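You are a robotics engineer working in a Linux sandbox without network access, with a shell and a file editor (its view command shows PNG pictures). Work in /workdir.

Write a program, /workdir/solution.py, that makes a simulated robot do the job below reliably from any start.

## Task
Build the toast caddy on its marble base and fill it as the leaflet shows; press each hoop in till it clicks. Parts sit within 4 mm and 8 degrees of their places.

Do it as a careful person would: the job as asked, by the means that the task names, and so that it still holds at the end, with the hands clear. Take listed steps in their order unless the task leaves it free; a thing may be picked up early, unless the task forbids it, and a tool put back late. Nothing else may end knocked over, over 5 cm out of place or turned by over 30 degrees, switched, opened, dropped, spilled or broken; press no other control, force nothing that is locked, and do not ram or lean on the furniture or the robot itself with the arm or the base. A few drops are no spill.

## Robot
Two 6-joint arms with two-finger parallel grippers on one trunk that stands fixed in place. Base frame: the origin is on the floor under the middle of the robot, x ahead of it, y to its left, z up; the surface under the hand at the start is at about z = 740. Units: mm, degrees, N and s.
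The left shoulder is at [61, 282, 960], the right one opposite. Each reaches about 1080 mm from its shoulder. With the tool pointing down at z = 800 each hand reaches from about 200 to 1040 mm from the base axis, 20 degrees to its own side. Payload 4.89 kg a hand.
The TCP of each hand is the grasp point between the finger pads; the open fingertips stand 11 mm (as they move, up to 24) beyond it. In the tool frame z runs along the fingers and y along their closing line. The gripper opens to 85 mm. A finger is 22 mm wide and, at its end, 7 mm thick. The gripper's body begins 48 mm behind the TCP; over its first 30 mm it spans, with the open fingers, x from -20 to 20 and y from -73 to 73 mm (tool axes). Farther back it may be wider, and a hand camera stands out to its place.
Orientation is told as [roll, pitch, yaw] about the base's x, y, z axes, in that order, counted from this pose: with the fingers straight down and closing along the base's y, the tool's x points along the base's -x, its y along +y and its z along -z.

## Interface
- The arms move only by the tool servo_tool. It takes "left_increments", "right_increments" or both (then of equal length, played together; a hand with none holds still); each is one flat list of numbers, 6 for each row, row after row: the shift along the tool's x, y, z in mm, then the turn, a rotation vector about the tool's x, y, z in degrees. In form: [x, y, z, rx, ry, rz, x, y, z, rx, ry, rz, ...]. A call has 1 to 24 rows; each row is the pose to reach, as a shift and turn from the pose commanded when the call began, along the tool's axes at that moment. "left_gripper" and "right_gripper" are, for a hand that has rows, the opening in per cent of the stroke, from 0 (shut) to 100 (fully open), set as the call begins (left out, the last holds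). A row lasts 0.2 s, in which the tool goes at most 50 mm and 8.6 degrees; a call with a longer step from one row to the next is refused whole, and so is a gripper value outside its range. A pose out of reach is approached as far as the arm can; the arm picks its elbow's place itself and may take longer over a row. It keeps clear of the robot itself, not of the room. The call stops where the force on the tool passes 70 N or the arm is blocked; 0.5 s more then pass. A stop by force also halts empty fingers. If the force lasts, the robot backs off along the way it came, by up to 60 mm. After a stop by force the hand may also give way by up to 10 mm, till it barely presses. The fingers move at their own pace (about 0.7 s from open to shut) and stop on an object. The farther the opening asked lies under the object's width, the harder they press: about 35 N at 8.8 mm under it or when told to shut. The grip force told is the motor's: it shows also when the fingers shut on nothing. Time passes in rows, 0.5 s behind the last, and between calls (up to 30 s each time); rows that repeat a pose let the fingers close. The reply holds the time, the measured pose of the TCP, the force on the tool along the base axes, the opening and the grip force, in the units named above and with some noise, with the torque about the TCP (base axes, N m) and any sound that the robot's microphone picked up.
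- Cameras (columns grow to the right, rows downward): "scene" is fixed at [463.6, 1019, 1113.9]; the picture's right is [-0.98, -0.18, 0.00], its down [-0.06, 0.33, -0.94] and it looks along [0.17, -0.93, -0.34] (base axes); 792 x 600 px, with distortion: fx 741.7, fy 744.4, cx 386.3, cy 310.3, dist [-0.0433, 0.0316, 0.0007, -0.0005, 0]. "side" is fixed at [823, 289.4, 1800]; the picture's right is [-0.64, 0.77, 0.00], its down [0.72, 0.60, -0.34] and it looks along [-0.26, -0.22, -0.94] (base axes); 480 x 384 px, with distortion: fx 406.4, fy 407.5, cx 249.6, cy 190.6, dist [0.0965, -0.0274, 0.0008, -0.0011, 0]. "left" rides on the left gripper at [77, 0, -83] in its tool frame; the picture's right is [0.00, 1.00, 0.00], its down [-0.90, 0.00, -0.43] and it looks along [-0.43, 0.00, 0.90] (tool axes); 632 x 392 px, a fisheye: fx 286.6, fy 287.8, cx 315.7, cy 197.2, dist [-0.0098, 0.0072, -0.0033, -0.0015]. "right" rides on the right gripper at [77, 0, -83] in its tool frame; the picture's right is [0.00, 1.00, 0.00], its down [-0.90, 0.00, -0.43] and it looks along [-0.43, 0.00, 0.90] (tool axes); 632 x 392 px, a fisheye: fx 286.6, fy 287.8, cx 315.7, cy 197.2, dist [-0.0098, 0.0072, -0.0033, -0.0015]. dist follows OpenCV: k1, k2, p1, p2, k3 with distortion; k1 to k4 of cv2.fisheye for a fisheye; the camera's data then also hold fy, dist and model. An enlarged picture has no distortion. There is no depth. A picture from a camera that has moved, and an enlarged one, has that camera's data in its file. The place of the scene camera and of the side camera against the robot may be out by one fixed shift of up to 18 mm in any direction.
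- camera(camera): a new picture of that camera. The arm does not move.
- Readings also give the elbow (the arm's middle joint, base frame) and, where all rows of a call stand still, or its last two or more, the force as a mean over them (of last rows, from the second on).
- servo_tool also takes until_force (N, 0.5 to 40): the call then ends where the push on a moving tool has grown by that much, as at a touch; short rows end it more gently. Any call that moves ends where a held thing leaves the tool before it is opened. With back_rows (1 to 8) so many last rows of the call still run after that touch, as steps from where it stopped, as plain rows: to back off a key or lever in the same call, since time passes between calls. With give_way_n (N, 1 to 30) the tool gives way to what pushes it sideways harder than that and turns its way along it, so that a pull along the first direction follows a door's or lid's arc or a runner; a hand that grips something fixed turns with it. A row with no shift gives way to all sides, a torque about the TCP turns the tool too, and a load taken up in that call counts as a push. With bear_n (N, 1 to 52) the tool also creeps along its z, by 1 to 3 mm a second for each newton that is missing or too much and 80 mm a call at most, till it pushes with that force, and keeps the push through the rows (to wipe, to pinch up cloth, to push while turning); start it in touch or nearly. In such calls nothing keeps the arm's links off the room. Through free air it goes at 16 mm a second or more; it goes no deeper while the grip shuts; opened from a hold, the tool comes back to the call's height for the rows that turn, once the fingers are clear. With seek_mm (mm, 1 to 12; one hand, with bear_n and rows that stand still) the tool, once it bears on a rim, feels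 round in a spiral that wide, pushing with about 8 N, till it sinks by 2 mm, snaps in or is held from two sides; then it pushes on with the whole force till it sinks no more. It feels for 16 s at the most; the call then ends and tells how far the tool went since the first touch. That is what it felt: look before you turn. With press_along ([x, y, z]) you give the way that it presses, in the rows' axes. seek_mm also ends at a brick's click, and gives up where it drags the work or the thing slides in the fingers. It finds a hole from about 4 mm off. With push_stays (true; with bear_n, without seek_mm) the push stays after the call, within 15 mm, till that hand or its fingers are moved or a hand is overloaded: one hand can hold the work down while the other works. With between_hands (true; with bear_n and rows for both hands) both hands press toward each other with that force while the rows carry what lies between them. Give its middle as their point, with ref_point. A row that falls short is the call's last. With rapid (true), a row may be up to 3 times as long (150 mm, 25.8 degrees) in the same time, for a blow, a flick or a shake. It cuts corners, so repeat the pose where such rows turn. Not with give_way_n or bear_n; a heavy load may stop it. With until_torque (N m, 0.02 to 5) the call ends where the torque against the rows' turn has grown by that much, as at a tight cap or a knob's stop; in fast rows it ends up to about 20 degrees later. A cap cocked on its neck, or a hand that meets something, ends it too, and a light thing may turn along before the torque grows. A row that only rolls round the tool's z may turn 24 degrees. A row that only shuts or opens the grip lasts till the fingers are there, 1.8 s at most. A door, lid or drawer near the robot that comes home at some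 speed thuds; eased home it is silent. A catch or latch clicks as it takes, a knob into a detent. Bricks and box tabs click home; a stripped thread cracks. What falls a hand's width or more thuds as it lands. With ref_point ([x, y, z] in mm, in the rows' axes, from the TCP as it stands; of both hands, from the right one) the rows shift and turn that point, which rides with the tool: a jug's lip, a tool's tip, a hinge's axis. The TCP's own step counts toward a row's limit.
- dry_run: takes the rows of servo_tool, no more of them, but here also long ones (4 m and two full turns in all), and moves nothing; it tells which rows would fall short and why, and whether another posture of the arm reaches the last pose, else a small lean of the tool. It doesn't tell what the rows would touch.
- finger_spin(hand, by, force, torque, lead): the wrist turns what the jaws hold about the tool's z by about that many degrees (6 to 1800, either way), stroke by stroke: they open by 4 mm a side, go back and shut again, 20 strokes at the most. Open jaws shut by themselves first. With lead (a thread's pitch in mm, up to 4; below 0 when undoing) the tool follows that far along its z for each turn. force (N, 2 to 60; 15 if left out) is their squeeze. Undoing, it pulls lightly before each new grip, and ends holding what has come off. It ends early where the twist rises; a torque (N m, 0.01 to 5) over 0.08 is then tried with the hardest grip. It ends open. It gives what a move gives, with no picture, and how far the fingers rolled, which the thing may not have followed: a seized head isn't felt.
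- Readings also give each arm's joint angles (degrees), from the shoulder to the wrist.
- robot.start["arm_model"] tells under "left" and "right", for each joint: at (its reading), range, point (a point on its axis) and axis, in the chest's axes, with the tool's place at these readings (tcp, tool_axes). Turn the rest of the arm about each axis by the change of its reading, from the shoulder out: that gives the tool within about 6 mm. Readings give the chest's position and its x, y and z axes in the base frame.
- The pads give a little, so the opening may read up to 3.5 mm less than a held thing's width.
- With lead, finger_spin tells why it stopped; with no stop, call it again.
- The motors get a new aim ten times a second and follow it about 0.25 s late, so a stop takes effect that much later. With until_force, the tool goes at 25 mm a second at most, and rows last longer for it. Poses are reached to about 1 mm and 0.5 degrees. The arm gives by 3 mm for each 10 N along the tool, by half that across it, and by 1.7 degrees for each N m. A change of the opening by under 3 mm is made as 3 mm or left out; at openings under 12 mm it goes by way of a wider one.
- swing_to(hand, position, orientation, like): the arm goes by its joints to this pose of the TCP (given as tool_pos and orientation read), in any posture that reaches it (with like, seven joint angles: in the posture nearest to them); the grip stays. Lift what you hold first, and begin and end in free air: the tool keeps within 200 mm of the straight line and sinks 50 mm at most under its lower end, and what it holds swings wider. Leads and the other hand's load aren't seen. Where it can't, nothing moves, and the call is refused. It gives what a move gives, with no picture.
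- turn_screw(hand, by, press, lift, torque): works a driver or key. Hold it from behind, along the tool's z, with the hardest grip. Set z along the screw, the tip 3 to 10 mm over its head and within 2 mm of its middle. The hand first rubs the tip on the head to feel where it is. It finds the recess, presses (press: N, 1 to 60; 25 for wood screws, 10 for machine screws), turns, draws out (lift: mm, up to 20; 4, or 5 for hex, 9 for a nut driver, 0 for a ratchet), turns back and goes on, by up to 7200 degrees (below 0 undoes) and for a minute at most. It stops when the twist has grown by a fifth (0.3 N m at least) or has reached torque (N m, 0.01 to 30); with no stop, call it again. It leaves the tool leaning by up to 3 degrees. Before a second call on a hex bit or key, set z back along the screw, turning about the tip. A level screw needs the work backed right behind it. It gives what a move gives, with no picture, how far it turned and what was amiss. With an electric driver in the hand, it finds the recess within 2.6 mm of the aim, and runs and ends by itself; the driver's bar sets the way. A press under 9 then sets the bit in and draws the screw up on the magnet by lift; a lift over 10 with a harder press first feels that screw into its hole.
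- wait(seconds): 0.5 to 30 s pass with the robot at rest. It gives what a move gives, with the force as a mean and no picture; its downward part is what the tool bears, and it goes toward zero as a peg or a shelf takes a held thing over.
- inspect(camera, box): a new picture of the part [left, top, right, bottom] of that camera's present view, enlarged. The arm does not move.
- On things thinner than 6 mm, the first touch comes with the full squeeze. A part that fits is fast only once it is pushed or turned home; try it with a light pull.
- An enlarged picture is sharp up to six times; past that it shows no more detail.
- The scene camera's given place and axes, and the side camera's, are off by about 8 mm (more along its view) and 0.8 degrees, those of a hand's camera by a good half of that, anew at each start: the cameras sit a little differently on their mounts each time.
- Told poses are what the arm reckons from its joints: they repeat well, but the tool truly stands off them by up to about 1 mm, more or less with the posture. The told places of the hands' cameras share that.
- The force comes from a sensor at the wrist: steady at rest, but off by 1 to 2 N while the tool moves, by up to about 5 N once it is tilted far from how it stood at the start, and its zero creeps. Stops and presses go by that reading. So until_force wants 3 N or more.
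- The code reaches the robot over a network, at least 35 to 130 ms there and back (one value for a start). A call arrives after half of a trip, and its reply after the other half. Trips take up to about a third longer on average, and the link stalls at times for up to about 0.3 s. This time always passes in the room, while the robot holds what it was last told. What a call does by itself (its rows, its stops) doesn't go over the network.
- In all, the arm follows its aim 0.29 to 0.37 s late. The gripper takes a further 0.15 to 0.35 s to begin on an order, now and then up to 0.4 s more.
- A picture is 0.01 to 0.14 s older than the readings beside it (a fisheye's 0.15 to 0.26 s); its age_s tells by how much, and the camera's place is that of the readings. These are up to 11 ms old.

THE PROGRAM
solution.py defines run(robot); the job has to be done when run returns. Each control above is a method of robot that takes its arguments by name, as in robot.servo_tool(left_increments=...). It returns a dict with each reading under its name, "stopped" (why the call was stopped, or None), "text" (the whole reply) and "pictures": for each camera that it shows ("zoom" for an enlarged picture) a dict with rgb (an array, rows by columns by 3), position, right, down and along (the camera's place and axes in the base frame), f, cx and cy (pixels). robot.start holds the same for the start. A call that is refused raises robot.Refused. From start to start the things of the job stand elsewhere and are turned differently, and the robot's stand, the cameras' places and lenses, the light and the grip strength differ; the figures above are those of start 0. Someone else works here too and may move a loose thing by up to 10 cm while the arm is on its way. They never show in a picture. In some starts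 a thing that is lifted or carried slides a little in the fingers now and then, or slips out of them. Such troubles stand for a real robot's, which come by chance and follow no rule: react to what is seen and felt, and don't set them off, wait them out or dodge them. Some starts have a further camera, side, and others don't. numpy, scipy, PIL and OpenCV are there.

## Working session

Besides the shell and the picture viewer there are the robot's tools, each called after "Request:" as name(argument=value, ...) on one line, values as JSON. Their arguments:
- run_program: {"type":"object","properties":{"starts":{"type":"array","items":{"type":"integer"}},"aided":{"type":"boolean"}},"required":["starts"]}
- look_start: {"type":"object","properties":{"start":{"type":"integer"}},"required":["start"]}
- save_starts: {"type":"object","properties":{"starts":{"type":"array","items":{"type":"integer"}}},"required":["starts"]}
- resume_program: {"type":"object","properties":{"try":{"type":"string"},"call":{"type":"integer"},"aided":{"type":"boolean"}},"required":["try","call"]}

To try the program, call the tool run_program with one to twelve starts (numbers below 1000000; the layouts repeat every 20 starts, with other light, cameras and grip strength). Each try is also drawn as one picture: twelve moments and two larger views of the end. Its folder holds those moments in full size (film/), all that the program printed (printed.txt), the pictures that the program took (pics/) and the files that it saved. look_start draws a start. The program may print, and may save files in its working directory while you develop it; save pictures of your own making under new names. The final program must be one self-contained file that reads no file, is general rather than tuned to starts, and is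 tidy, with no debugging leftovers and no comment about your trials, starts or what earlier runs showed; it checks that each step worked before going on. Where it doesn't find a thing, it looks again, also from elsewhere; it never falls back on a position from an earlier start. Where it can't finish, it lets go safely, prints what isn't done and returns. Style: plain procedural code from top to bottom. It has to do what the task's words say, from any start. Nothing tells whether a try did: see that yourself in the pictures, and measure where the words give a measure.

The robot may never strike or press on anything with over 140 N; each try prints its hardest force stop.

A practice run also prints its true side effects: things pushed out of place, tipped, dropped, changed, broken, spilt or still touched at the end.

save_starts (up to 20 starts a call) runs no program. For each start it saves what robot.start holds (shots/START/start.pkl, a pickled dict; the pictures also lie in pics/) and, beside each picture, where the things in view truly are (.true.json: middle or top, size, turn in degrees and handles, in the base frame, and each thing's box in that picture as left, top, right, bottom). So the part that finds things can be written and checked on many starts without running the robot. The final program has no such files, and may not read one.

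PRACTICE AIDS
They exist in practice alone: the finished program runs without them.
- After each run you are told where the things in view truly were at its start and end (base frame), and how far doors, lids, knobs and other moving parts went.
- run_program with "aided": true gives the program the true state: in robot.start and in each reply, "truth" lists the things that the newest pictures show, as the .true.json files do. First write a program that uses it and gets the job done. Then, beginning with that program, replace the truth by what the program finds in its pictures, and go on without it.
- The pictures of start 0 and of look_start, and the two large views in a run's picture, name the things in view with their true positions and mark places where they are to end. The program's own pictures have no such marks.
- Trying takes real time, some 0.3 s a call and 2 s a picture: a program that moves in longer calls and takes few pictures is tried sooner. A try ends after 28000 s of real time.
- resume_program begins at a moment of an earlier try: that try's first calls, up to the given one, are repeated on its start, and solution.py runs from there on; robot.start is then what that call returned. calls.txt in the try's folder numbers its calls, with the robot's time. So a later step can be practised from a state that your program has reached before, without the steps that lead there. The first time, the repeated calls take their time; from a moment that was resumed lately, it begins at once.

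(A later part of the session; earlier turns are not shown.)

```bash
cd /workdir && cat src/c_vision.py
```

```text
# ---------------------------------------------------------------- pictures

def camera_pose(picture):
    axes = np.column_stack([picture["right"], picture["down"], picture["along"]])
    return np.array(picture["position"], float), Rotation.from_matrix(axes).as_matrix()


def make_view(hand, picture):
    """A hand camera's picture with the pose and opening that its hand had."""
    image = cv2.GaussianBlur(picture["rgb"] * state["balance"][hand], (0, 0), 0.7)
    return dict(picture, image=image, hand=hand, tool=tool_pose(hand), opening=opening_of(hand))


def eye_pose(view):
    return compose(view["tool"], state["mount"][view["hand"]])


def project(view, points):
    x, y, z = np.moveaxis(local(eye_pose(view), points), -1, 0)
    if view.get("model") == "fisheye":
        radius = np.hypot(x, y) + 1e-9
        angle = np.minimum(np.arctan2(radius, z), 1.4)
        scale = angle * np.polyval([*view["dist"][::-1], 1], angle ** 2) / radius
    else:
        scale = 1 / np.maximum(z, 1.0)
    return np.stack([x * scale * view["f"] + view["cx"],
                     y * scale * view.get("fy", view["f"]) + view["cy"]], -1)


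def behind_gripper(view, points):
    eye = state["mount"][view["hand"]][0]
    rays = local(view["tool"], points) - eye
    tip, half = fingertip_reach(view["opening"]), view["opening"] / 2
    hidden = np.zeros(rays.shape[:-1], bool)
    for x in (19.0, 11.0, 0.0, -11.0):
        part = (x - eye[0]) / np.minimum(rays[..., 0], -1e-6)
        y, z = abs(eye[1] + part * rays[..., 1]), eye[2] + part * rays[..., 2]
        finger = (x < 19) & (z < tip + 2) & (y > half - 0.5) & (y < half + 16)
        links = (z < tip - 36) & (y < half + 36) & (y > half + (z - tip + 46) * half / 45)
        hidden |= (part < 1) & (finger | links | (z < -45) & (y < 60))
    if "load" in view:
        hidden |= np.linalg.norm(np.cross(unit(rays), view["load"] - eye), axis=-1) < 0.66 * POT_SIZE
    return hidden


def sample(view, points):
    """The colours at which a two-dimensional array of points is seen, and which of them are seen."""
    pixels = project(view, points).astype(np.float32)
    height, width = view["image"].shape[:2]
    u, v = pixels[..., 0], pixels[..., 1]
    seen = (u > 1) & (u < width - 2) & (v > 1) & (v < height - 2) & ~behind_gripper(view, points)
    if view.get("model") == "fisheye":
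        seen &= np.hypot(u - view["cx"], v - view["cy"]) < 1.08 * view["f"]
    return cv2.remap(view["image"], u, v, cv2.INTER_LINEAR, borderMode=cv2.BORDER_REPLICATE), seen


def flat_grid(low, high, z, cell):
    x, y = np.meshgrid(np.arange(low[0], high[0], cell), np.arange(low[1], high[1], cell), indexing="ij")
    return np.stack([x, y, np.full_like(x, z)], -1)


def lay_flat(views, grid):
    """The pictures laid on a level grid, each cell from the camera that is nearest above it."""
    image = np.zeros(grid.shape, np.float32)
    nearest = np.full(grid.shape[:2], np.inf)
    for view in views:
        colours, seen = sample(view, grid)
        distance = np.linalg.norm(grid - eye_pose(view)[0], axis=-1)
        better = seen & (distance < nearest)
        image[better], nearest[better] = colours[better], distance[better]
    return image, np.isfinite(nearest)


# ---------------------------------------------------------------- colours

def ratio(colours, first, second):
    return np.log((colours[..., first] + 8) / (colours[..., second] + 8))


def lightness(colours):
    return np.log(colours.mean(-1) + 8)


def warmth(colours):
    return ratio(colours, 0, 2)


def ramp(values, low, high, floor=0.0):
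    return np.clip((values - low) / (high - low), floor, 1)


def marble_likeness(colours):
    return 0.3 * lightness(colours) - abs(warmth(colours) - 0.05)


def hole_likeness(colours):
    return -colours.mean(-1) / 200


def copper_likeness(colours):
    return warmth(colours) + ratio(colours, 0, 1) - 0.5 * np.maximum(lightness(colours), 4.2)


def red_likeness(colours):
    return ramp(ratio(colours, 0, 1) + 0.6 * np.minimum(ratio(colours, 2, 1), 0), 0.15, 0.55, -0.3)


def butter_likeness(colours):
    return ramp(-ratio(colours, 2, 1) - 1.5 * abs(ratio(colours, 0, 1)), 0.08, 0.24, -0.6)


def blue_likeness(colours):
    return np.maximum(ramp(-warmth(colours), -0.1, 0.7, -0.6), butter_likeness(colours))


def butter_tone(colours):
    return ratio(colours, 1, 2) - 0.2


def jam_tone(colours):
    return ratio(colours, 0, 1) - 0.95


def toast_likeness(colours):
    return np.clip(-ratio(colours, 2, 1), -0.1, 0.7) * 1.5


# ---------------------------------------------------------------- outlines
# An outline function takes the eye's place in the part's frame. It returns groups of
# (points, outward normals across the line of sight, likeness function, kind of edge). The kind is 0 where
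# the likeness falls outwards, None where it may also rise, and for a wire its half width.

def rounded_rectangle(width, length, radius):
    corners = []
    for quarter, (x, y) in enumerate([(1, 1), (-1, 1), (-1, -1), (1, -1)]):
        angles = np.radians(90 * quarter + np.linspace(0, 90, 4))
        centre = np.array([x * (width / 2 - radius), y * (length / 2 - radius)])
        corners.append(centre + radius * np.column_stack([np.cos(angles), np.sin(angles)]))
    return np.vstack(corners)


def circle(radius, count):
    angles = np.linspace(0, 2 * np.pi, count, endpoint=False)
    return radius * np.column_stack([np.cos(angles), np.sin(angles)])


def along_polygon(corners, spacing):
    """Evenly spread points on a closed polygon, and its direction at each."""
    corners = np.pad(corners, ((0, 0), (0, 3 - corners.shape[1])))
    sides = np.roll(corners, -1, 0) - corners
    lengths = np.linalg.norm(sides, axis=1)
    ends = np.cumsum(lengths)
    stations = np.arange(spacing / 2, ends[-1], spacing)
    side = np.searchsorted(ends, stations)
    directions = unit(sides)[side]
    return corners[side] + directions * (stations - ends[side] + lengths[side])[:, None], directions


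def across_sight(points, directions, outward, eye):
    normals = unit(np.cross(directions, points - eye))
    return normals * np.sign(np.sum(normals * outward, axis=1))[:, None]


def prism_silhouette(corners, bottom, top, eye, spacing):
    """The silhouette of a counter-clockwise polygon drawn out along z."""
    rim, directions = along_polygon(corners, spacing)
    outward = np.cross(directions, UP)
    facing = np.sum(outward * (eye - rim), axis=1) > 0
    points, normals = [], []
    for z, side in ((top, 1), (bottom, -1)):
        edge = facing != ((eye[2] - z) * side > 0)
        points.append(rim[edge] + z * UP)
        normals.append(across_sight(points[-1], directions[edge], outward[edge] + side * UP, eye))
    sides = np.roll(corners, -1, 0) - corners
    side_normals = unit(np.column_stack([sides[:, 1], -sides[:, 0]]))
    side_facing = np.sum(side_normals * (eye[:2] - corners), axis=1) > 0
    heights = np.linspace(bottom, top, max(int((top - bottom) / spacing), 3) + 2)[1:-1]
    for i in np.flatnonzero(side_facing != np.roll(side_facing, 1)):
        points.append(np.column_stack([np.tile(corners[i], (len(heights), 1)), heights]))
        normals.append(across_sight(points[-1], UP, np.append(side_normals[i] + side_normals[i - 1], 0), eye))
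    return np.vstack(points), np.vstack(normals)


def hole_places(slot):
    y = (slot - 2) * HOOP_PITCH
    return np.array([(-HOOP_SPAN / 2, y, 0), (HOOP_SPAN / 2, y, 0)])


def rings(centres, radius, spacing, eye):
    """Points on level circles, and their normals."""
    ring, directions = along_polygon(circle(radius, 72), spacing)
    points = (np.asarray(centres, float)[:, None] + ring).reshape(-1, 3)
    repeats = (len(centres), 1)
    return points, across_sight(points, np.tile(directions, repeats), np.tile(ring, repeats), eye)


def above(outline, level):
    """The outline of a part that is hidden below this level."""
    return lambda eye: [(points[points[:, 2] > level], normals[points[:, 2] > level], *rest)
                        for points, normals, *rest in outline(eye)]


def base_outline(eye):
    """The frame is in the middle of the top face."""
    width, length, height = BASE_SIZE
    wells = [(0, -WELL_OFFSET, -1.5), (0, WELL_OFFSET, -1.5)]
    groups = [(*prism_silhouette(rounded_rectangle(width, length, 15), -height, 0, eye, 5), marble_likeness, 0),
              (*rings(wells, WELL_RADIUS, 4, eye), lightness, None)]
    taken = [part.get("slot") for part in state["done"]]
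    free = [hole_places(slot) - 1.4 * UP for slot in range(5) if slot not in taken]
    if free:
        groups.append((*rings(np.vstack(free), HOLE_RADIUS, np.pi * HOLE_RADIUS / 6, eye), hole_likeness, 0))
    return groups


def stand_outline(eye):
    """The frame is in the middle of the top face."""
    width, length, height = STAND_SIZE
    return [(*prism_silhouette(rounded_rectangle(width, length, 5), -height, 0, eye, 5), warmth, 0)]


def hoop_line():
    """Points along the middle of the wire. The frame is between the feet, x along the bar, z up."""
    bar = HOOP_HEIGHT - WIRE / 2
    angles = np.radians(np.arange(0, 90, 9))
    half = [(HOOP_SPAN / 2, z) for z in np.arange(2, bar - HOOP_BEND - 1, 2.5)]
    half += list(np.array([HOOP_SPAN / 2, bar]) + HOOP_BEND * (np.column_stack([np.cos(angles), np.sin(angles)]) - 1))
    half += [(x, bar) for x in np.arange(HOOP_SPAN / 2 - HOOP_BEND, 1, -2.5)]
    return np.array([(x, 0, z) for x, z in half] + [(-x, 0, z) for x, z in half[::-1]])


def wire_points(hoops):
    return np.reshape([placed(pose, hoop_line()) for pose in hoops], (-1, 3))


def hoop_outline(eye):
    line = hoop_line()
    groups = [(line, unit(np.cross(np.gradient(line, axis=0), line - eye)), copper_likeness, WIRE / 2)]
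    for x in (-HOOP_SPAN / 2, HOOP_SPAN / 2):
        foot = np.array([x, 0, 0.5])
        away = unit((foot - eye) * [1, 1, 0]) * (1 if eye[2] < 0 else -1)
        outward = np.array([yawed(angle) @ away for angle in np.linspace(-30, 30, 7)])
        points = foot + outward * WIRE / 2
        groups.append((points, across_sight(points, np.cross(UP, outward), outward - UP, eye), copper_likeness, 0))
    return groups


def toast_outline(eye):
    """The frame is in the middle of the cut edge, x away from the tail, z up."""
    axes = np.array([[1, 0, 0], [0, 0, 1], [0, -1, 0]], float)
    half = TOAST_THICKNESS / 2
    points, normals = prism_silhouette(TOAST_PROFILE, -half, half, axes @ eye, 2.5)
    return [(points @ axes, normals @ axes, toast_likeness, 0)]


def pot_outline(eye, likeness, filling):
    """The frame is in the pot's middle, z towards its mouth; the bottom is chamfered.
    `filling` is the likeness that tells the inside from the rim."""
    half = POT_SIZE / 2
    rims = np.vstack([np.column_stack([circle(radius, 60), np.full(60, z)])
                      for radius, z in ((half, half), (half, POT_CHAMFER - half), (half - POT_CHAMFER, -half))])
    rays = (rims - eye) @ frame_along(unit(-eye))
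    hull = cv2.convexHull((1000 * rays[:, :2] / rays[:, 2:]).astype(np.float32), returnPoints=False)[:, 0]
    points, directions = along_polygon(rims[hull], 2.5)
    groups = [(points, across_sight(points, directions, points, eye), likeness, 0)]
    if eye[2] > half + 0.2 * np.linalg.norm(eye):
        groups.append((*rings([half * UP], MOUTH_RADIUS, 2, eye), filling, 0))
    return groups


# ---------------------------------------------------------------- fitting outlines to edges

EDGE_STEP = 0.15


def edge_table(outline, pose, view, reach):
    """For each visible point of the outline, how strong an edge lies at each offset along its normal."""
    eye = eye_pose(view)[0]
    count = int(reach / EDGE_STEP)
    all_points, all_normals, tables = [], [], []
    for points, normals, likeness, half_width in outline(local(pose, eye)):
        if not len(points):
            continue
        points, normals = placed(pose, points), normals @ pose[1].T
        margin = int(round((half_width or 0) / EDGE_STEP))
        offsets = np.arange(-count - margin - 8, count + margin + 9) * EDGE_STEP
        colours, seen = sample(view, points[:, None] + offsets[:, None] * normals[:, None])
        pixel = np.linalg.norm(pose[0] - eye) / view["f"]
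        blur = max(pixel, 0.25) / EDGE_STEP
        fall = -gaussian_filter1d(likeness(colours), blur, axis=1, order=1) * 3.2 * blur
        fall = np.where(seen, fall, 0)[:, 8:-8]
        if half_width is None:
            fall = abs(fall)
        elif half_width:
            outer, inner = np.maximum(fall[:, 2 * margin:], 0), np.maximum(-fall[:, :-2 * margin], 0)
            fall = np.sqrt(outer * inner)
        visible = seen[:, len(offsets) // 2]
        all_points.append(points[visible])
        all_normals.append(normals[visible])
        tables.append(np.maximum(fall[visible], 0))
    return np.vstack(all_points), np.vstack(all_normals), np.vstack(tables)


def motion_rows(points, normals, frame):
    """How far each point goes along its normal for a shift (mm) and turn (degrees) of the frame."""
    return np.hstack([normals @ frame[1], np.radians(np.cross(points - frame[0], normals) @ frame[1])])


def nudged(pose, change):
    return compose(pose, (change[:3], turn(change[3:])))


def strongest_edges(table):
    middle = table.shape[1] // 2
    offsets = np.arange(table.shape[1]) - middle
    best = np.argmax(np.sqrt(table) * (1 - 0.4 * (offsets / middle) ** 2), axis=1)
    strength = table[np.arange(len(table)), best]
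    return offsets[best] * EDGE_STEP, ramp(strength, 0.03, 0.15) * (abs(offsets[best]) < middle)


def robust_solve(rows, offsets, weights, spread, drift, scale):
    """Least squares that ignores stray edges and keeps drift + result within about the spread of zero."""
    stiffness = (scale / np.maximum(spread, 1e-3)) ** 2
    change = np.zeros(rows.shape[1])
    for _ in range(6):
        trust = weights / (1 + ((offsets - rows @ change) / scale) ** 2) ** 2
        change = np.linalg.solve(rows.T @ (rows * trust[:, None]) + np.diag(stiffness),
                                 rows.T @ (trust * offsets) - stiffness * drift)
    return change


def search_edges(rows, table, spread):
    """The change of pose, within about the spread, that puts the most points on edges."""
    random = np.random.default_rng(0)
    middle = table.shape[1] // 2
    kept = np.zeros((1, 6))
    for shrink, slack in ((1.0, 1.2), (0.4, 0.7), (0.15, 0.4)):
        merit = maximum_filter1d(np.sqrt(np.minimum(table, 0.5)), 2 * int(slack / EDGE_STEP) + 1, axis=1)
        merit[:, [0, -1]] = 0
        changes = np.vstack([kept, kept[random.integers(len(kept), size=1500)]
                             + random.normal(size=(1500, 6)) * spread * shrink])
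        columns = np.clip(np.rint(changes @ rows.T / EDGE_STEP).astype(int) + middle, 0, 2 * middle)
        score = merit[np.arange(len(table)), columns].mean(1)
        score *= 1 - 0.004 * np.sum((changes / np.maximum(spread, 1e-3)) ** 2, axis=1)
        kept = changes[np.argsort(-score)[:15]]
< truncated lines 347-353 >
... outline that lies on edges."""
    spread, pivot = np.array(spread, float), np.array(pivot, float)
    frame, drift, support = shifted(pose, pivot), np.zeros(6), 0.0
    for reach in (2.5 * max(spread[:3].max(), 0.7 * spread[3:].max()) + 2, 2.0, 1.2, 1.0):
        parts = [edge_table(outline, shifted(frame, -pivot), view, reach) for view in views]
        points, normals, table = (np.vstack(column) for column in zip(*parts))
        if len(points) < 12:
            return pose, 0.0
        rows = motion_rows(points, normals, frame)
        if reach > 2.0:
            change = search_edges(rows, table, spread)
        else:
            offsets, weights = strongest_edges(table)
            change = robust_solve(rows, offsets, weights, spread, drift, reach / 2.5)
            support = np.mean(weights * (abs(offsets - rows @ change) < 0.7))
        frame, drift = nudged(frame, change), drift + change
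    return shifted(frame, -pivot), support


def fit_or_widen(outline, pose, views, spread, pivot=(0, 0, 0)):
    """Like `fit`, but searches farther afield if the result is poor."""
    result = fit(outline, pose, views, spread, pivot)
    if result[1] > 0.62:
        return result
    return max(result, fit(outline, pose, views, 2.5 * np.array(spread), pivot), key=lambda fitted: fitted[1])


def calibrate(hand, base, views, base_spread):
    """Finds the camera's true place on its hand together with the base's pose, from views of the base."""
    spread = np.array([*base_spread, 4, 4, 4, 0.6, 0.6, 0.6])
    poses = [fit(base_outline, base, [view], (5, 5, 4, 0.7, 0.7, 1.5)) for view in views]
    marks = box_corners((-40, -90, 0), (40, 90, 0))[::2]
    sightings = [(view, local(eye_pose(view), placed(pose, marks))) for view, (pose, support) in zip(views, poses)
                 if support > 0.45]
    if len(sightings) < 3:
        return base, 0.0
    drift, support = np.zeros(12), 0.0
    for reach in (None, None, None, 1.5, 1.0, 1.0):
        rows, offsets, weights = [], [], []
        for view, seen_marks in sightings:
            eye = eye_pose(view)
            if reach is None:
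                points = np.repeat(placed(base, marks), 2, axis=0)
                sight = np.repeat(unit(seen_marks @ eye[1].T), 2, axis=0)
                normals = unit(np.cross(sight, np.tile(eye[1].T[:2], (len(marks), 1))))
                found, weight = np.sum((eye[0] - points) * normals, axis=1), np.full(len(points), 30.0)
            else:
                points, normals, table = edge_table(base_outline, base, view, reach)
                found, weight = strongest_edges(table)
            rows.append(np.hstack([motion_rows(points, normals, base), -motion_rows(points, normals, eye)]))
            offsets.append(found)
            weights.append(weight)
        rows, offsets, weights = np.vstack(rows), np.concatenate(offsets), np.concatenate(weights)
        scale = 0.6 if reach else 20.0
        change = robust_solve(rows, offsets, weights * (0.04 if reach else scale ** 2 / 60), spread, drift, scale)
        base, state["mount"][hand] = nudged(base, change[:6]), nudged(state["mount"][hand], change[6:])
        drift += change
        support = np.mean(weights * (abs(offsets - rows @ change) < 0.7))
    return base, support


# ---------------------------------------------------------------- finding parts roughly

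def patch(low, high, spacing=2.0):
    return flat_grid(low, high, 0, spacing)[..., :2].reshape(-1, 2) + spacing / 2


def border(width, length, inner, outer):
    points = patch((-width / 2 - outer, -length / 2 - outer), (width / 2 + outer, length / 2 + outer))
    return points[(abs(points[:, 0]) > width / 2 + inner) | (abs(points[:, 1]) > length / 2 + inner)]


def peaks(scores, grid, count, apart):
    """The highest scores that lie apart from each other, with their cells."""
    for _ in range(count):
        at = np.unravel_index(np.argmax(scores), scores.shape)
        yield scores[at], at
        scores = np.where(np.linalg.norm(grid - grid[at], axis=-1) < apart, -np.inf, scores)


def match_plan(grid, layers, yaws, count=1):
    """Where on the grid a plan fits best. A layer is (feature image, points of the plan, weight);
    the score is the weighted sum of each feature's mean at its points. Returns [(score, pose)]."""
    cell = grid[1, 0, 0] - grid[0, 0, 0]
    best, best_yaw = np.full(grid.shape[:2], -np.inf), np.zeros(grid.shape[:2])
    for yaw in yaws:
        score = 0
        for feature, points, weight in layers:
            cells = np.rint(points @ yawed(yaw)[:2, :2].T / cell).astype(int)
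            half = abs(cells).max(0)
            kernel = np.zeros(2 * half + 1, np.float32)
            np.add.at(kernel, tuple((cells + half).T), weight / len(points))
            score = score + cv2.filter2D(feature.astype(np.float32), -1, kernel, borderType=cv2.BORDER_CONSTANT)
        best_yaw[score > best] = yaw
        best = np.maximum(best, score)
    return [(score, (grid[at].copy(), yawed(best_yaw[at]))) for score, at in peaks(best, grid, count, 15)]


def table_grid(z, cell):
    return flat_grid((250, -700), (980, 720), z, cell)


def spot_base(views):
    """Likely poses of the marble base: a pale, colourless slab with ten dark holes."""
    width, length, height = BASE_SIZE
    grid = table_grid(state["table"] + height, 2.0)
    image, seen = lay_flat(views, grid)
    light = lightness(image)
    pale = seen * ramp(abs(warmth(image) - 0.05), 0.35, 0.1) * ramp(light - np.median(light[seen]), -0.6, -0.1)
    dots = cv2.morphologyEx(light, cv2.MORPH_BLACKHAT, np.ones((7, 7), np.uint8))
    dots = cv2.dilate(seen * ramp(dots, 0.1, 0.5).astype(np.float32), np.ones((3, 3), np.uint8))
    holes = np.vstack([hole_places(slot) for slot in range(5)])[:, :2]
    layers = [(pale, patch((-width / 2, -length / 2), (width / 2, length / 2)), 1.0),
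              (pale, border(width, length, 6, 22), -1.0),
              (dots, holes, 0.6), (dots, holes[:-2] + [0, HOOP_PITCH / 2], -0.4)]
    return [pose for _, pose in match_plan(grid, layers, np.arange(-88, 92, 4), 3)]


def spot_stand(views):
    """The likely pose of the hoops' wooden stand on its black board."""
    width, length, height = STAND_SIZE
    grid = table_grid(state["table"] + BOARD_SIZE[2] + height, 3.0)
    image, seen = lay_flat(views, grid)
    light = lightness(image)
    wood = seen * ramp(warmth(image), 0.15, 0.45)
    black = seen * (1 - wood) * ramp(light - np.median(light[seen]), -0.2, -0.6)
    layers = [(wood, patch((-width / 2, -length / 2), (width / 2, length / 2)), 1.0),
              (black, border(width, length, 4, 22), 1.0)]
    return match_plan(grid, layers, np.arange(-88, 92, 4))[0]


def spot_rack(views):
    """The likely pose of the blue cooling board, at the middle of its top."""
    grid = table_grid(state["table"] + BOARD_SIZE[2], 3.0)
    image, seen = lay_flat(views, grid)
    light = lightness(image)
    blue = seen * ramp(-warmth(image), 0.0, 0.2) * ramp(light - np.median(light[seen]), -0.9, -0.6)
    layers = [(blue, border(240, 240, 0, 28), 1.0), (blue, border(300, 300, 2, 24), -1.0)]
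    return match_plan(grid, layers, np.arange(-44, 46, 2))[0]


def sight_lines(view, pixels):
    """The directions in which the pixels look."""
    flat = (np.asarray(pixels, float) - [view["cx"], view["cy"]]) / [view["f"], view.get("fy", view["f"])]
    if view.get("model") == "fisheye":
        radius = np.linalg.norm(flat, axis=-1, keepdims=True) + 1e-9
        angle = radius / np.polyval([*view["dist"][::-1], 1], radius ** 2)
        flat = flat * np.tan(np.minimum(angle, 1.4)) / radius
    return unit(np.column_stack([flat, np.ones(len(flat))])) @ eye_pose(view)[1].T


def pot_blobs(view, likeness):
    """Patches of the pot's colour as (merit, place on the table, convex outline in pixels), the best first."""
    strength = likeness(view["image"])
    eye = eye_pose(view)[0]
    blobs = []
    gap = np.ones((int(view["f"] / 120) * 2 + 1,) * 2, np.uint8)
    for level in (0.3, 0.55, 0.8):
        mask = cv2.morphologyEx((strength > level).astype(np.uint8), cv2.MORPH_CLOSE, gap)
        for contour in cv2.findContours(mask, cv2.RETR_EXTERNAL, cv2.CHAIN_APPROX_SIMPLE)[0]:
            hull = cv2.convexHull(contour)[:, 0].astype(np.float32)
            if cv2.contourArea(hull) < 60:
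                continue
            lines = sight_lines(view, hull)
            middle = unit(lines.max(0) + lines.min(0))
            distance = (state["table"] + 27 - eye[2]) / min(middle[2], -0.05)
            place = eye + distance * middle
            across = distance * (lines / (lines @ middle)[:, None]) @ frame_along(middle)[:, :2]
            short, long = sorted(cv2.minAreaRect(across.astype(np.float32))[1])
            inside = cv2.fillConvexPoly(np.zeros_like(mask), hull.astype(np.int32), 1) > 0
            shape = np.exp(-4 * (np.log(short / 46 + 1e-6) ** 2 + np.log(long / 58 + 1e-6) ** 2))
            if shape > 0.1 and on_table(place):
                blobs.append((shape * strength[inside].mean(), place, hull))
    return sorted(blobs, key=lambda blob: -blob[0])


def solve_pot(views, likeness, near):
    """The poses of a pot-sized cylinder whose silhouettes best match the coloured patches in the views.
    Each side of a silhouette gives a plane that touches the cylinder; for a given axis they fix its middle."""
    normals, levels = [], []
    for view in views:
        blobs = [blob for blob in pot_blobs(view, likeness) if np.linalg.norm(blob[1] - near) < 45]
        if not blobs:
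            return []
        lines = sight_lines(view, blobs[0][2])
        frame = frame_along(unit(lines.mean(0)))
        flat = lines @ frame
        directions = circle(1, 48)
        extents = (flat[:, :2] / flat[:, 2:] @ directions.T).max(0)
        normals.append(unit(np.column_stack([directions, -extents])) @ frame.T)
        levels.append(normals[-1] @ eye_pose(view)[0])
    normals, levels = np.vstack(normals), np.concatenate(levels)
    axes = unit(np.random.default_rng(0).normal(size=(4000, 3)))
    cosines = abs(axes @ normals.T)
    targets = levels - POT_SIZE / 2 * (cosines + np.sqrt(1 - cosines ** 2))
    weights = np.ones_like(targets)
    for _ in range(4):
        matrices = np.einsum("kn,ni,nj->kij", weights, normals, normals)
        middles = np.linalg.solve(matrices, ((weights * targets) @ normals)[..., None])[..., 0]
        weights = 1 / (1 + (middles @ normals.T - targets) ** 2)
    merits, poses = weights.mean(1), []
    while len(poses) < 4 and merits.max() > 0.75 * weights.mean(1).max():
        best = np.argmax(merits)
        poses.append((middles[best], frame_along(axes[best])))
        merits[abs(axes @ axes[best]) > 0.88] = 0
    return poses


def wire_strength(image, width):
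    """For eight directions, how much each pixel looks like the middle of a copper wire so many pixels wide."""
    feature = copper_likeness(cv2.GaussianBlur(image, (0, 0), width / 6))
    reach = int(2 * width)
    u, v = np.mgrid[-reach:reach + 1, -reach:reach + 1] / width
    strengths = []
    for cosine, sine in circle(1, 16)[:8]:
        bands = [np.exp(-((v * cosine - u * sine - side) / 0.35) ** 2 - (u * cosine + v * sine) ** 2)
                 for side in (-0.95, 0, 0.95)]
        left, middle, right = (cv2.filter2D(feature, -1, band / band.sum()) for band in bands)
        strengths.append(middle - np.maximum(left, right))
    return np.sqrt(ramp(np.array(strengths), 0.01, 0.25))


def spot_hoops(view, known):
    """Places, with their merits, where a hoop may lie that is not among the known ones."""
    cell, margin = 1.5, 32
    grid = table_grid(state["table"] + 12, cell)
    image, seen = lay_flat([view], grid)
    free = (seen & on_table(grid)).astype(np.uint8)
    eye = eye_pose(view)[0]
    for point in wire_points(known):
        shadow = eye + (point - eye) * (grid[0, 0, 2] - eye[2]) / (point[2] - eye[2])
        cv2.circle(free, np.rint((shadow - grid[0, 0])[1::-1] / cell).astype(int).tolist(), 3, 0, -1)
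    wire = free * wire_strength(image, WIRE / cell)
    wire = maximum_filter(wire, (1, 3, 3)) - 2 * np.array([cv2.blur(layer, (25, 25)) for layer in wire])
    wire = np.pad(wire, ((0, 0), (margin, margin), (margin, margin)))
    best = np.zeros(free.shape)
    for yaw in range(0, 360, 8):
        plan = (hoop_line()[::2, [0, 2, 1]] - [0, HOOP_HEIGHT / 2, 0]) @ yawed(yaw).T
        directions = np.rint(heading(np.gradient(plan, axis=0).T) / 22.5).astype(int) % 8
        cells = np.rint(plan / cell).astype(int) + margin
        best = np.maximum(best, sum(wire[direction, i:i + len(best), j:j + best.shape[1]]
                                    for direction, (i, j, _) in zip(directions, cells)) / len(plan))
    return [(merit, grid[at]) for merit, at in peaks(best, grid, 2, 60)]


def triangle_frames(corners):
    x = unit(corners[:, 1] - corners[:, 0])
    z = unit(np.cross(x, corners[:, 2] - corners[:, 0]))
    return np.stack([x, np.cross(z, x), z], -1)


def triangle_sides(corners):
    return np.linalg.norm(corners - np.roll(corners, 1, axis=1), axis=-1)


def plump(triangles):
    """The triangles that are large and not slender."""
    area = np.linalg.norm(np.cross(triangles[:, 1] - triangles[:, 0], triangles[:, 2] - triangles[:, 0]), axis=1) / 2
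    return triangles[(triangle_sides(triangles).min(1) > 20) & (area > 150)]


def solve_hoop(views, near, known):
    """Poses of a hoop that run through places where all views show wire, the best first.
    Each guess lays three points of the hoop on three such places that are as far apart."""
    cell = 2.0
    grids = np.stack([flat_grid(near - 70, near + 70, state["table"] + z, cell) for z in np.arange(-2, 110, cell)], 2)
    places = grids.reshape(len(grids), -1, 3)
    strengths = []
    for view in views:
        width = WIRE * view["f"] / np.linalg.norm(near - eye_pose(view)[0])
        strength, seen = sample(dict(view, image=wire_strength(view["image"], width).max(0)), places)
        strengths.append((strength * seen).reshape(grids.shape[:3]))
    volume = np.sort(strengths, axis=0)[:2].mean(0)
    if known:
        volume[cKDTree(wire_points(known)).query(grids, distance_upper_bound=5.0)[0] < 5.0] = 0
    cloud = grids.reshape(-1, 3)[np.argsort(-volume.ravel())[:700]]
    random, line = np.random.default_rng(0), hoop_line()
    models, triangles = (plump(points[random.integers(len(points), size=(50000, 3))]) for points in (line, cloud))
    models = models[cKDTree(triangle_sides(models)).query(triangle_sides(triangles))[1]]
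    rotations = triangle_frames(triangles) @ triangle_frames(models).transpose(0, 2, 1)
    positions = triangles.mean(1) - np.einsum("nij,nj->ni", rotations, models.mean(1))
    points = positions[:, None] + line[::2] @ rotations.transpose(0, 2, 1)
    merits = map_coordinates(volume, np.moveaxis(points - grids[0, 0, 0], -1, 0) / cell, order=1).mean(1)
    return [(positions[i], rotations[i]) for i in np.argsort(-merits)[:4]]
```

```bash
cd /workdir && cat src/d_find.py
```

```text
# ---------------------------------------------------------------- the parts

def make_parts():
    """The parts in the leaflet's order. 'place' is where a part belongs, in the frame of the base; 'grip' is the
    tool's pose on its top; 'height' is how far it hangs below the TCP; 'gap' is how far over its place it is lined up.
    The openings are for coming down on it ('wide'), for holding it ('tight') and for letting go ('loose')."""
    def at(x, y, z, yaw=0):
        return np.array([x, y, z], float), yawed(yaw)

    def gripped(x, top, depth, width):
        return np.array([x, 0, top - depth + fingertip_reach(width)]), DOWN

    half = POT_SIZE / 2
    hoops = [dict(kind="hoop", name=f"hoop {5 - slot}", slot=slot, outline=hoop_outline,
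                  box=box_corners((-33, -3, 0), (33, 3, HOOP_HEIGHT)), height=HOOP_HEIGHT - 15, gap=HOLE_DEPTH + 7,
                  place=at(0, (slot - 2) * HOOP_PITCH, -HOLE_DEPTH), grip=gripped(0, HOOP_HEIGHT, 15, WIRE),
                  width=WIRE, wide=(32.0, 16.0), tight=0.0, loose=14.0) for slot in (4, 3, 2, 1, 0)]
    pots = [dict(kind="pot", name=name, likeness=likeness, filling=filling,
                 outline=partial(pot_outline, likeness=likeness, filling=filling),
                 box=box_corners((-half,) * 3, (half,) * 3), height=POT_SIZE - 10, gap=WELL_DEPTH + 7,
                 place=at(0, side * WELL_OFFSET, half - WELL_DEPTH, -90 * side), grip=gripped(0, half, 19, POT_SIZE),
                 width=POT_SIZE, wide=(66.0, 54.0), tight=0.0, loose=56.0)
            for name, likeness, filling, side in (("butter pot", blue_likeness, butter_tone, 1),
                                                  ("jam pot", red_likeness, jam_tone, -1))]
    slices = [dict(kind="toast", name=f"slice {gap + 1}", outline=toast_outline,
                   box=box_corners((-68, -6, 0), (68, 6, TOAST_HEIGHT)), height=TOAST_HEIGHT - 13, gap=HOOP_HEIGHT + 14,
                   place=at(0, (1.5 - gap) * HOOP_PITCH, 0),
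                   grip=gripped(TOAST_PEAK_X, TOAST_HEIGHT, 14, TOAST_THICKNESS),
                   width=TOAST_THICKNESS, wide=(30.0,), tight=10.7, loose=15.5) for gap in range(4)]
    return hoops + pots + slices


def place_of(part):
    return compose(state["base"], part["place"])


def seated(kind):
    return [place_of(part) for part in state["done"] if part["kind"] == kind]


def in_place(part, pose):
    shift, rotation = compose(inverse(place_of(part)), facing(part, pose, place_of(part)[1] @ DOWN))
    middle = part["box"].mean(0)
    return np.linalg.norm(shift + rotation @ middle - middle) < 3.3 and np.linalg.norm(turn_vector(rotation)) < 6


def twins(part, pose):
    """The poses in which a round or symmetric part looks the same."""
    turns = {"pot": range(0, 360, 2), "hoop": (0, 180), "toast": (0,)}[part["kind"]]
    return [(pose[0], pose[1] @ yawed(angle)) for angle in turns]


def facing(part, pose, tool_rotation):
    return max(twins(part, pose), key=lambda twin: np.trace(tool_rotation.T @ twin[1] @ DOWN))


# ---------------------------------------------------------------- looking

def viewpoint(hand, target, yaw, slope, distance):
    """The tool's pose whose camera faces the target from that distance, looking `slope` degrees off straight down."""
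    eye, axes = state["mount"][hand]
    rotation = yawed(yaw) @ turn([0, angle_between(axes[:, 2], UP) - slope, 0]) @ DOWN
    return target - rotation @ (eye + distance * axes[:, 2]), rotation


def look(hand, points, margin=10.0):
    """An enlarged picture of the points and a margin (mm) round them."""
    lens = dict(state["lens"][hand], hand=hand, tool=tool_pose(hand))
    pixels = project(lens, points)
    pad = margin * lens["f"] / np.linalg.norm(np.mean(points, axis=0) - eye_pose(lens)[0])
    size = np.array(lens["rgb"].shape[1::-1])
    low = np.clip(pixels.min(0) - pad, 0, size - 40).astype(int)
    high = np.clip(pixels.max(0) + pad, low + 40, size).astype(int)
    return make_view(hand, command("inspect", camera=hand, box=[*low.tolist(), *high.tolist()])["pictures"]["zoom"])


def look_from(hand, points, yaw, slope, distance, margin=10.0):
    position, rotation = viewpoint(hand, np.mean(points, axis=0), yaw, slope, distance)
    travel(hand, (np.clip(position, (320, -720, 0), (810, 720, 2000)), rotation), STROKE)
    return look(hand, points, margin)


def whole_view(hand):
    return make_view(hand, command("camera", camera=hand)["pictures"][hand])


def overviews(hand):
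    """Whole pictures of the table from one place after another, for as long as the caller asks for more."""
    for x, y in ((500, 220), (430, 400), (430, 20), (620, 330), (620, 60), (520, -180)):
        park(other(hand))
        travel(hand, (np.array([x, y * side_of(hand), state["table"] + 310.0]), DOWN), STROKE)
        yield whole_view(hand)


def views_round(place, reach):
    """Pictures of a place from the left, the front and the right."""
    corners = place + box_corners((-reach, -reach, -20), (reach, reach, 25))
    return [look_from(nearer_hand(place), corners, yaw, 28, 330, 20) for yaw in (-85, 0, 85)]


def top_corners(pose, size):
    return placed(pose, box_corners((-size[0] / 2, -size[1] / 2, 0), (size[0] / 2, size[1] / 2, 0)))


def yaw_of(pose):
    return heading(pose[1][:, 0])


def levelled(pose, z):
    return np.append(pose[0][:2], z), yawed(yaw_of(pose))


# ---------------------------------------------------------------- finding the base

def view_base(hand, base, yaw, slope, distance, margin=15.0):
    return look_from(hand, top_corners(base, BASE_SIZE), yaw_of(base) + yaw, slope, distance, margin)


def base_guesses(hand):
    yield state["base"]
    for overview in overviews(hand):
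        yield from spot_base([overview])


def find_base(hand):
    """Returns the view in which the base was recognised."""
    park(other(hand))
    for guess in base_guesses(hand):
        if guess[0][0] < 820:
            view = view_base(hand, guess, 0, 10, 280, 25)
            base, support = fit(base_outline, guess, [view], (8, 8, 3, 0.4, 0.4, 3))
            if support > 0.6:
                state["base"] = levelled(base, state["table"] + BASE_SIZE[2])
                return view
    raise Setback("the marble base is not to be seen")


def calibrate_camera(hand):
    """Finds the camera's place on the hand, and its colour cast, from the marble base."""
    views = [find_base(hand)]
    views += [view_base(hand, state["base"], yaw * side_of(hand), slope, distance)
              for yaw, slope, distance in ((70, 18, 200), (0, 24, 210), (-70, 36, 390))]
    base, support = calibrate(hand, state["base"], views, (8, 8, 0.7, 0.1, 0.1, 3))
    if support < 0.6:
        raise Setback("the views of the base disagree")
    state["table"] = base[0][2] - BASE_SIZE[2]
    state["base"] = levelled(base, base[0][2])
    colours, seen = sample(views[0], placed(base, flat_grid((-22, -55), (22, 55), 0, 1.0)))
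    colours = colours[seen & (colours.max(-1) < 245)]
    if len(colours) > 100:
        marble = np.median(colours, axis=0)
        state["balance"][hand] *= marble[1] / marble * MARBLE_TINT


def refit_base(view):
    """Takes the base's pose anew from the view of the hand that works on it. Returns whether it was seen."""
    part, in_hand = state["held"].get(view["hand"], (None, None))
    if part and part["kind"] == "pot":
        view = dict(view, load=in_hand[0])
    base, support = fit(base_outline, state["base"], [view], (2, 2, 0, 0, 0, 0.7))
    if support > 0.45:
        state["base"] = base
    return support > 0.45


def registered(view):
    """The view shifted so that it shows the base where the working hand has found it."""
    base, support = fit(base_outline, state["base"], [view], (1.5, 1.5, 1, 0.1, 0.1, 0.4))
    if support < 0.4:
        return view
    return dict(view, tool=compose(state["base"], compose(inverse(base), view["tool"])))


# ---------------------------------------------------------------- finding hoops

def holder_guesses(hand, name, spot):
    if name in state:
        yield state[name]
    for overview in overviews(hand):
        score, pose = spot([overview])
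        if score > 0.35:
            yield pose


def hoops_in_stand():
    for guess in holder_guesses("left", "stand", spot_stand):
        view = look_from("left", top_corners(guess, STAND_SIZE) + 20 * UP, yaw_of(guess) + 30, 30, 290, 30)
        stand, support = fit(stand_outline, guess, [view], (8, 8, 0, 0, 0, 3))
        if support > 0.5:
            state["stand"] = stand
            fits = [fit(above(hoop_outline, STAND_SIZE[2] + 2), shifted(stand, (0, slot * STAND_PITCH, -STAND_SIZE[2])),
                        [view], (1, 1, 0.3, 5, 0.5, 1.5), (0, 0, 7)) for slot in range(-2, 3)]
            return [pose for pose, support in fits if support > 0.76]
    return []


def hoop_guesses(known):
    """Places where a hoop may have fallen, the likeliest first."""
    if state["last seen"] is not None:
        yield state["last seen"]
    doubtful = []
    for hand in HANDS:
        for overview in overviews(hand):
            spots = spot_hoops(overview, known)
            doubtful += spots
            yield from (place for merit, place in spots if merit > 0.62)
    for name in ("base", "stand"):
        if name in state:
            yield from placed(state[name], [(0, y, 0) for y in (-85, 0, 85)])
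    yield from (place for _, place in sorted(doubtful, key=lambda spot: -spot[0])[:10])


def examine_hoop(place, known):
    """Looks from three sides for a hoop that is not among the known ones. Returns its pose, if there is one."""
    views = views_round(place, 55)
    best, best_support = None, 0.72
    for pose in solve_hoop(views, place, known):
        for _ in range(2):
            pose, support = fit(hoop_outline, pose, views, (1.5, 1.5, 1.5, 3, 3, 3), (0, 0, 35))
        if support > best_support and all(np.linalg.norm(pose[0] - other_hoop[0]) > 4 for other_hoop in known):
            best, best_support = pose, support
    return best


def fallen_hoop(known):
    tried = []
    for place in hoop_guesses(known):
        place = np.append(place[:2], state["table"] + 15)
        if all(np.linalg.norm(place - spot) > 25 for spot in tried):
            tried.append(place)
            pose = examine_hoop(place, known)
            if pose is not None:
                state["last seen"] = placed(pose, (0, 0, HOOP_HEIGHT / 2))
                return [pose]
    return []


def find_hoops():
    """The hoops that are not yet seated; one that has fallen comes first."""
    standing = hoops_in_stand()
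    known = standing + seated("hoop")
    return (fallen_hoop(known) if len(known) < 5 else []) + standing


# ---------------------------------------------------------------- finding pots and toast

def mouth_evidence(part, pose, views):
    """Above zero if the filling shows at the pot's z end, or fails to at the other one."""
    evidence = 0.0
    for view in views:
        eye = local(pose, eye_pose(view)[0])
        if abs(eye[2]) > POT_SIZE / 2 + 0.22 * np.linalg.norm(eye):
            end = np.sign(eye[2])
            face = [np.column_stack([circle(radius, 36), np.full(36, end * POT_SIZE / 2)]) for radius in range(8, 19)]
            evidence += end * np.percentile(part["filling"](sample(view, placed(pose, face))[0]), 85)
    return evidence


def examine_pot(part, place):
    """Looks from three sides at what may be the pot. Returns its pose, if it is.
    A pot that stands on an end is taken to be the right way up unless it has had a fall."""
    views = views_round(place, 37)
    best, best_support = None, 0.6
    for pose in solve_pot(views, part["likeness"], place):
        rising = pose[1][2, 2]
        if (rising if abs(rising) > 0.7 and state["last seen"] is None else mouth_evidence(part, pose, views)) < 0:
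            pose = pose[0], pose[1] @ turn([180, 0, 0])
        for _ in range(2):
            pose, support = fit(part["outline"], pose, views, (1.5, 1.5, 1.5, 4, 4, 0))
        if support > best_support and 16 < pose[0][2] - state["table"] < 75:
            best, best_support = pose, support
    return best


def find_pot(part):
    refused = []
    for hand in HANDS:
        for overview in overviews(hand):
            for merit, place, _ in pot_blobs(overview, part["likeness"]):
                if merit > 0.2 and len(refused) < 8 and all(np.linalg.norm(place - spot) > 30 for spot in refused):
                    pose = examine_pot(part, place)
                    if pose is not None:
                        return [pose]
                    refused.append(place)
    return []


def pots_beside(part, place):
    """Other pots that lie near the place, which the hand has just looked at."""
    view = whole_view(nearer_hand(place))
    poses = [examine_pot(pot, spot) for pot in state["to do"] if pot["kind"] == "pot" and pot is not part
             for merit, spot, _ in pot_blobs(view, pot["likeness"])[:1]
             if merit > 0.2 and np.linalg.norm(spot - place) < 110]
    return [pose for pose in poses if pose is not None]


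def find_toast():
    for rack in holder_guesses("right", "rack", spot_rack):
        corners = placed(rack, box_corners((-87, -105, 0), (49, 105, TOAST_HEIGHT)))
        view = look_from("right", corners, yaw_of(rack), 15, 300, 20)
        for slot in (1.5, 0.5, -0.5, -1.5):
            guess = shifted(rack, (-19, slot * TOAST_PITCH, 0))
            pose, support = fit(toast_outline, guess, [view], (7, 7, 0.3, 3, 0.3, 3))
            if support > 0.6:
                state["rack"] = rack
                return [pose]
    return []
```

```bash
cd /workdir && cat src/e_grip.py
```

```text
# ---------------------------------------------------------------- choosing a grip

def slab(pose, size):
    """Points on the top of something flat."""
    return placed(pose, flat_grid(np.multiply(size[:2], -0.5), np.multiply(size[:2], 0.5) + 1, 0, 3.5)).reshape(-1, 3)


def wire_skin(hoops):
    return (wire_points(hoops)[:, None] + WIRE / 2 * np.vstack([np.eye(3), -np.eye(3)])).reshape(-1, 3)


def pot_skin(pose):
    half = POT_SIZE / 2
    bands = [(half, z) for z in np.linspace(-half, half, 9)] + [(r, z) for r in (7, 15) for z in (-half, half)]
    return placed(pose, np.vstack([np.column_stack([circle(radius, 36), np.full(36, z)]) for radius, z in bands]))


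def surroundings(place, hoops, pots):
    """Points on the table round the place and on all that stands on it, given the loose hoops and pots."""
    leaflet = state["base"][0] + (260, 0, 108), turn([0, -52, 0])
    clouds = [slab((np.append(place[:2], state["table"]), np.eye(3)), (260, 260)), slab(leaflet, (330, 460)),
              slab(state["base"], BASE_SIZE), wire_skin(hoops + seated("hoop"))]
    clouds += [pot_skin(pose) for pose in pots + seated("pot")]
    if "stand" in state:
        clouds += [slab(state["stand"], STAND_SIZE), slab(shifted(state["stand"], (60, 0, -STAND_SIZE[2])), BOARD_SIZE)]
    if "rack" in state:
        clouds += [slab(state["rack"], BOARD_SIZE), slab(shifted(state["rack"], (-19, 0, TOAST_HEIGHT)), (136, 210))]
    points = np.vstack(clouds)
    return points[np.linalg.norm((points - place)[:, :2], axis=1) < 190]


def clearance(tool, opening, tip, points):
    """How near the open hand comes to the points on its way to this pose; below zero if it runs into them.
    What the fingertips only just come down on does not count."""
    points = local(tool, points)
    points = points[points[:, 2] < tip - 3]
    points[:, 1] = abs(points[:, 1])
    nearest = 50.0
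    for low, high in (((-11, -50, -500), (11, opening / 2 + 10, tip + 50)),
                      ((-20, -50, -500), (20, opening / 2 + 32, tip - 36)), ((-45, -50, -500), (105, 45, -52))):
        beyond = np.maximum(low - points, points - high)
        distances = np.linalg.norm(np.maximum(beyond, 0), axis=1) + np.minimum(beyond.max(1), 0)
        nearest = distances.min(initial=nearest)
    return nearest


def room_below(tool, opening, tip, points):
    """How much farther than this pose the fingertips could go down."""
    x, y, z = local(tool, points).T
    return np.clip(z[(abs(x) < 13) & (abs(y) < opening / 2 + 9)].min(initial=100) - tip, -3, 30)


def end_grips(part, pose):
    """Tool poses on the part's top; for a pot that is upside down, on its bottom."""
    if part["kind"] == "pot" and pose[1][2, 2] < 0:
        pose = pose[0], pose[1] @ turn([180, 0, 0])
    return [compose(twin, part["grip"]) for twin in twins(part, pose)[::5 if part["kind"] == "pot" else 1]]


def side_grips(part, pose):
    """Tool poses across a pot near its bottom, or across a hoop's leg; they leave the top free for the other hand."""
    spots, depth = {"pot": ([(0, 0, -12)], 10), "toast": ([], 0),
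                    "hoop": ([(x * HOOP_SPAN / 2, 0, z) for x in (-1, 1) for z in (32, 22, 12)], 2)}[part["kind"]]
    axis = pose[1][:, 2]
    square = axes_from(axis, unit(axis * axis[2] - UP + [1e-6, 0, 0]))
    tools = []
    for roll, pitch in [(roll, 0) for roll in (0, -6, 6, -15, 15, -30, 30, -45, 45)] + [(0, -15), (0, 15)]:
        rotation = square @ turn([roll, pitch, 0])
        reach = fingertip_reach(part["width"]) - depth + FINGER_WIDTH / 2 * np.tan(np.radians(abs(pitch)))
        tools += [(placed(pose, spot) - reach * rotation[:, 2], rotation @ yawed(flip))
                  for spot in spots for flip in (0, 180)]
    return tools


def crowding(room):
    return 40 * np.exp(-room / 3)


def grip_cost(part, tool, opening, points):
    tip = fingertip_reach(part["width"])
    yaw, tilt = yaw_and_tilt(tool[1])
    failures = sum(np.linalg.norm(tool[0] - tried[0]) < 6 and np.trace(tool[1].T @ tried[1]) > 2.9
                   for tried in state["grips tried"])
    return (crowding(clearance(tool, opening, tip, points)) + crowding(2 * room_below(tool, opening, tip, points) + 6)
            + 0.5 * crowding((opening - part["width"]) / 2)
            + 0.15 * np.linalg.norm(tilt) + 0.02 * abs(yaw) + 0.15 * max(abs(yaw) - 100, 0) + 8 * failures)


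def lies_under(pose, hoops):
    """Whether the wire of other hoops passes over this one."""
    gaps = wire_points(hoops)[:, None] - wire_points([pose])
    return np.any((np.linalg.norm(gaps[..., :2], axis=-1) < WIRE) & (gaps[..., 2] > 2))


def choose_grip(part, poses):
    """The roomiest grip within reach on any of the like parts, as (hand, part's pose, tool's pose, opening)."""
    hoops = poses if part["kind"] == "hoop" else []
    first = placed(poses[0], part["box"].mean(0))
    pots = pots_beside(part, first) if first[2] < state["table"] + 38 else []
    choices = []
    for rank, pose in enumerate(poses):
        others = [hoop for hoop in hoops if hoop is not pose]
        points, own = surroundings(pose[0], others, pots), wire_skin([pose] if hoops else [])
        handicap = 40 * lies_under(pose, others) + (10 + 0.4 * np.linalg.norm((pose[0] - first)[:2]) if rank else 0)
        for extra, tools, openings in ((0, end_grips(part, pose), part["wide"]),
                                       (6, side_grips(part, pose), part["wide"][bool(hoops):])):
            for tool in tools:
                if tool[1][2, 2] < -0.62 and abs(yaw_and_tilt(tool[1])[0]) < 140:
                    tips = placed(tool, (0, 0, fingertip_reach(part["width"]) - 8))
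                    near = np.vstack([points, own[np.linalg.norm(own - tips, axis=1) > 34]])
                    choices += [(handicap + extra + grip_cost(part, tool, opening, near), pose, tool, opening)
                                for opening in openings]
    for _, pose, tool, opening in sorted(choices, key=lambda choice: choice[0])[:100]:
        start = shifted(tool, (0, 0, -65))
        way = [(np.array([500, tool[0][1], state["table"] + 200]), DOWN), at_height(start, state["table"] + 140),
               start, tool, at_height(tool, state["table"] + 185)]
        for hand in (nearer_hand(pose[0]), other(nearer_hand(pose[0]))):
            if in_reach(hand, way):
                return hand, facing(part, pose, tool[1]), tool, opening
    raise Setback(f"no hand can get at the {part['kind']}")


# ---------------------------------------------------------------- taking parts

def crosswise(in_hand):
    return abs(in_hand[1][2, 2]) < 0.7


def close_on(hand, part, pose):
    """Toast is gripped in a single stroke to just under its thickness; a further small step would crush it."""
    in_hand, opening = compose(inverse(tool_pose(hand)), pose), opening_of(hand)
    set_opening(hand, part["tight"])
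    if abs(opening_of(hand) - part["width"]) > 3.5:
        set_opening(hand, opening)
        raise Setback(f"the fingers did not close on the {part['kind']}")
    state["held"][hand] = part, in_hand


def let_go(hand):
    state["last seen"] = held_pose(hand)[0]
    part, _ = state["held"].pop(hand)
    set_opening(hand, part["loose"])


def tool_for(hand, pose):
    """The tool's pose that puts the held part at this pose."""
    return compose(pose, inverse(state["held"][hand][1]))


def lift(hand, part):
    """Frees the gripped part. A hoop that stands aslant may be wedged in a hole, so it is first set upright."""
    gripped, pose = tool_pose(hand), held_pose(hand)
    if part["kind"] == "hoop" and 5 < angle_between(pose[1][:, 2], UP) < 25:
        foot = max(placed(pose, hole_places(2)), key=lambda point: point[2])
        righting = frame_along(pose[1][:, 2]).T
        feel(hand, tool_for(hand, (foot + 2 * UP + righting @ (pose[0] - foot), righting @ pose[1])), 12)
    if feel(hand, moved_by(hand, 32 * UP), 10):
        feel(hand, gripped)
        let_go(hand)
        raise Setback(f"the {part['kind']} does not come free")


def pick(part, hand, pose, tool, opening):
    """Comes down along the fingers, makes sure that the part is still there, grips it and lifts it.
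    On a hoop's leg the fingers go a little farther, or till they touch what it lies on."""
    state["grips tried"].append(tool)
    by_leg = part["kind"] == "hoop" and crosswise(compose(inverse(tool), pose))
    travel(hand, shifted(tool, (0, 0, -65)), opening)
    settle(hand, shifted(tool, (0, 0, -65)), 3.0)
    if feel(hand, shifted(tool, (0, 0, -7 * by_leg))):
        raise Setback("the hand met something on its way down")
    outline = above(hoop_outline, STAND_SIZE[2] + 2) if part["kind"] == "hoop" else part["outline"]
    found, support = fit(outline, pose, [look(hand, placed(pose, part["box"]))], (1, 1, 0.1, 1, 0.3, 1))
    if support < 0.55 or np.linalg.norm(found[0] - pose[0]) > 4:
        raise Setback(f"the {part['kind']} is not where it was")
    aside = local(tool_pose(hand), placed(found, local(pose, placed(tool, (0, 0, 12)))))[1]
    if abs(aside) > 1.2:
        move(hand, shifted(tool_pose(hand), (0, aside, 0)))
    if by_leg:
        feel(hand, shifted(tool_pose(hand), (0, 0, 9)), 4.0, 1.5)
    close_on(hand, part, found)
    lift(hand, part)


def hand_over(giver):
    """Passes a part that is held crosswise to the other hand, which takes it by its top.
    The hands lean towards each other, so that neither has to lie level."""
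    taker, side = other(giver), side_of(giver)
    part, in_hand = state["held"][giver]
    top, along = unit(np.array([0, -side, 1.0])), unit(np.array([0, -side, -1.0]))
    rotation = axes_from(top, along) @ axes_from(unit(in_hand[1][:, 2] * [1, 1, 0]), UP).T
    park(taker)
    travel(giver, (np.array([470.0, 0, state["table"] + 150]), rotation))
    pose = held_pose(giver)
    if part["kind"] == "hoop":
        pose, _ = fit(hoop_outline, pose, [look(giver, placed(pose, part["box"]))], (2, 2, 2, 3, 3, 3), (0, 0, 30))
    pose = facing(part, pose, axes_from(along if part["kind"] == "pot" else unit(0.6 * along - [1, 0, 0]), -top))
    move(taker, shifted(compose(pose, part["grip"]), (0, 0, -110)), part["wide"][0])
    spread = (2, 2, 1, 3, 3, 2) if part["kind"] == "pot" else (0.5, 2.5, 0.5, 2, 0.5, 2)
    pose, support = fit(part["outline"], pose, [look(taker, placed(pose, part["box"]))], spread)
    if support < 0.35:
        raise Setback(f"the {part['kind']} is not seen in the hand")
    tool = compose(pose, part["grip"])
    gap = -local(tool_pose(giver), placed(tool, (0, 0, fingertip_reach(part["width"])))) @ (top @ rotation)
    tool = shifted(tool, (0, 0, -max(gap + 15, 0)))
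    move(taker, shifted(tool, (0, 0, -45)))
    settle(taker, shifted(tool, (0, 0, -45)))
    if feel(taker, tool):
        raise Setback("the hands met")
    close_on(taker, part, pose)
    let_go(giver)
    back_off(giver, 80)
    park(giver)


def set_down(hand, lean=0.0):
    """Puts what the hand holds on the free table in front of the robot, with the hand leaning by so many degrees."""
    side = side_of(hand)
    tool = np.array([430.0, 90.0 * side, state["table"] + 20]), turn([-side * lean, 0, 0]) @ yawed(90 * side) @ DOWN
    travel(hand, tool)
    move(hand, at_height(tool, state["table"] + 110))
    feel(hand, tool)
    let_go(hand)
    back_off(hand, 60)
    rise(hand)
```

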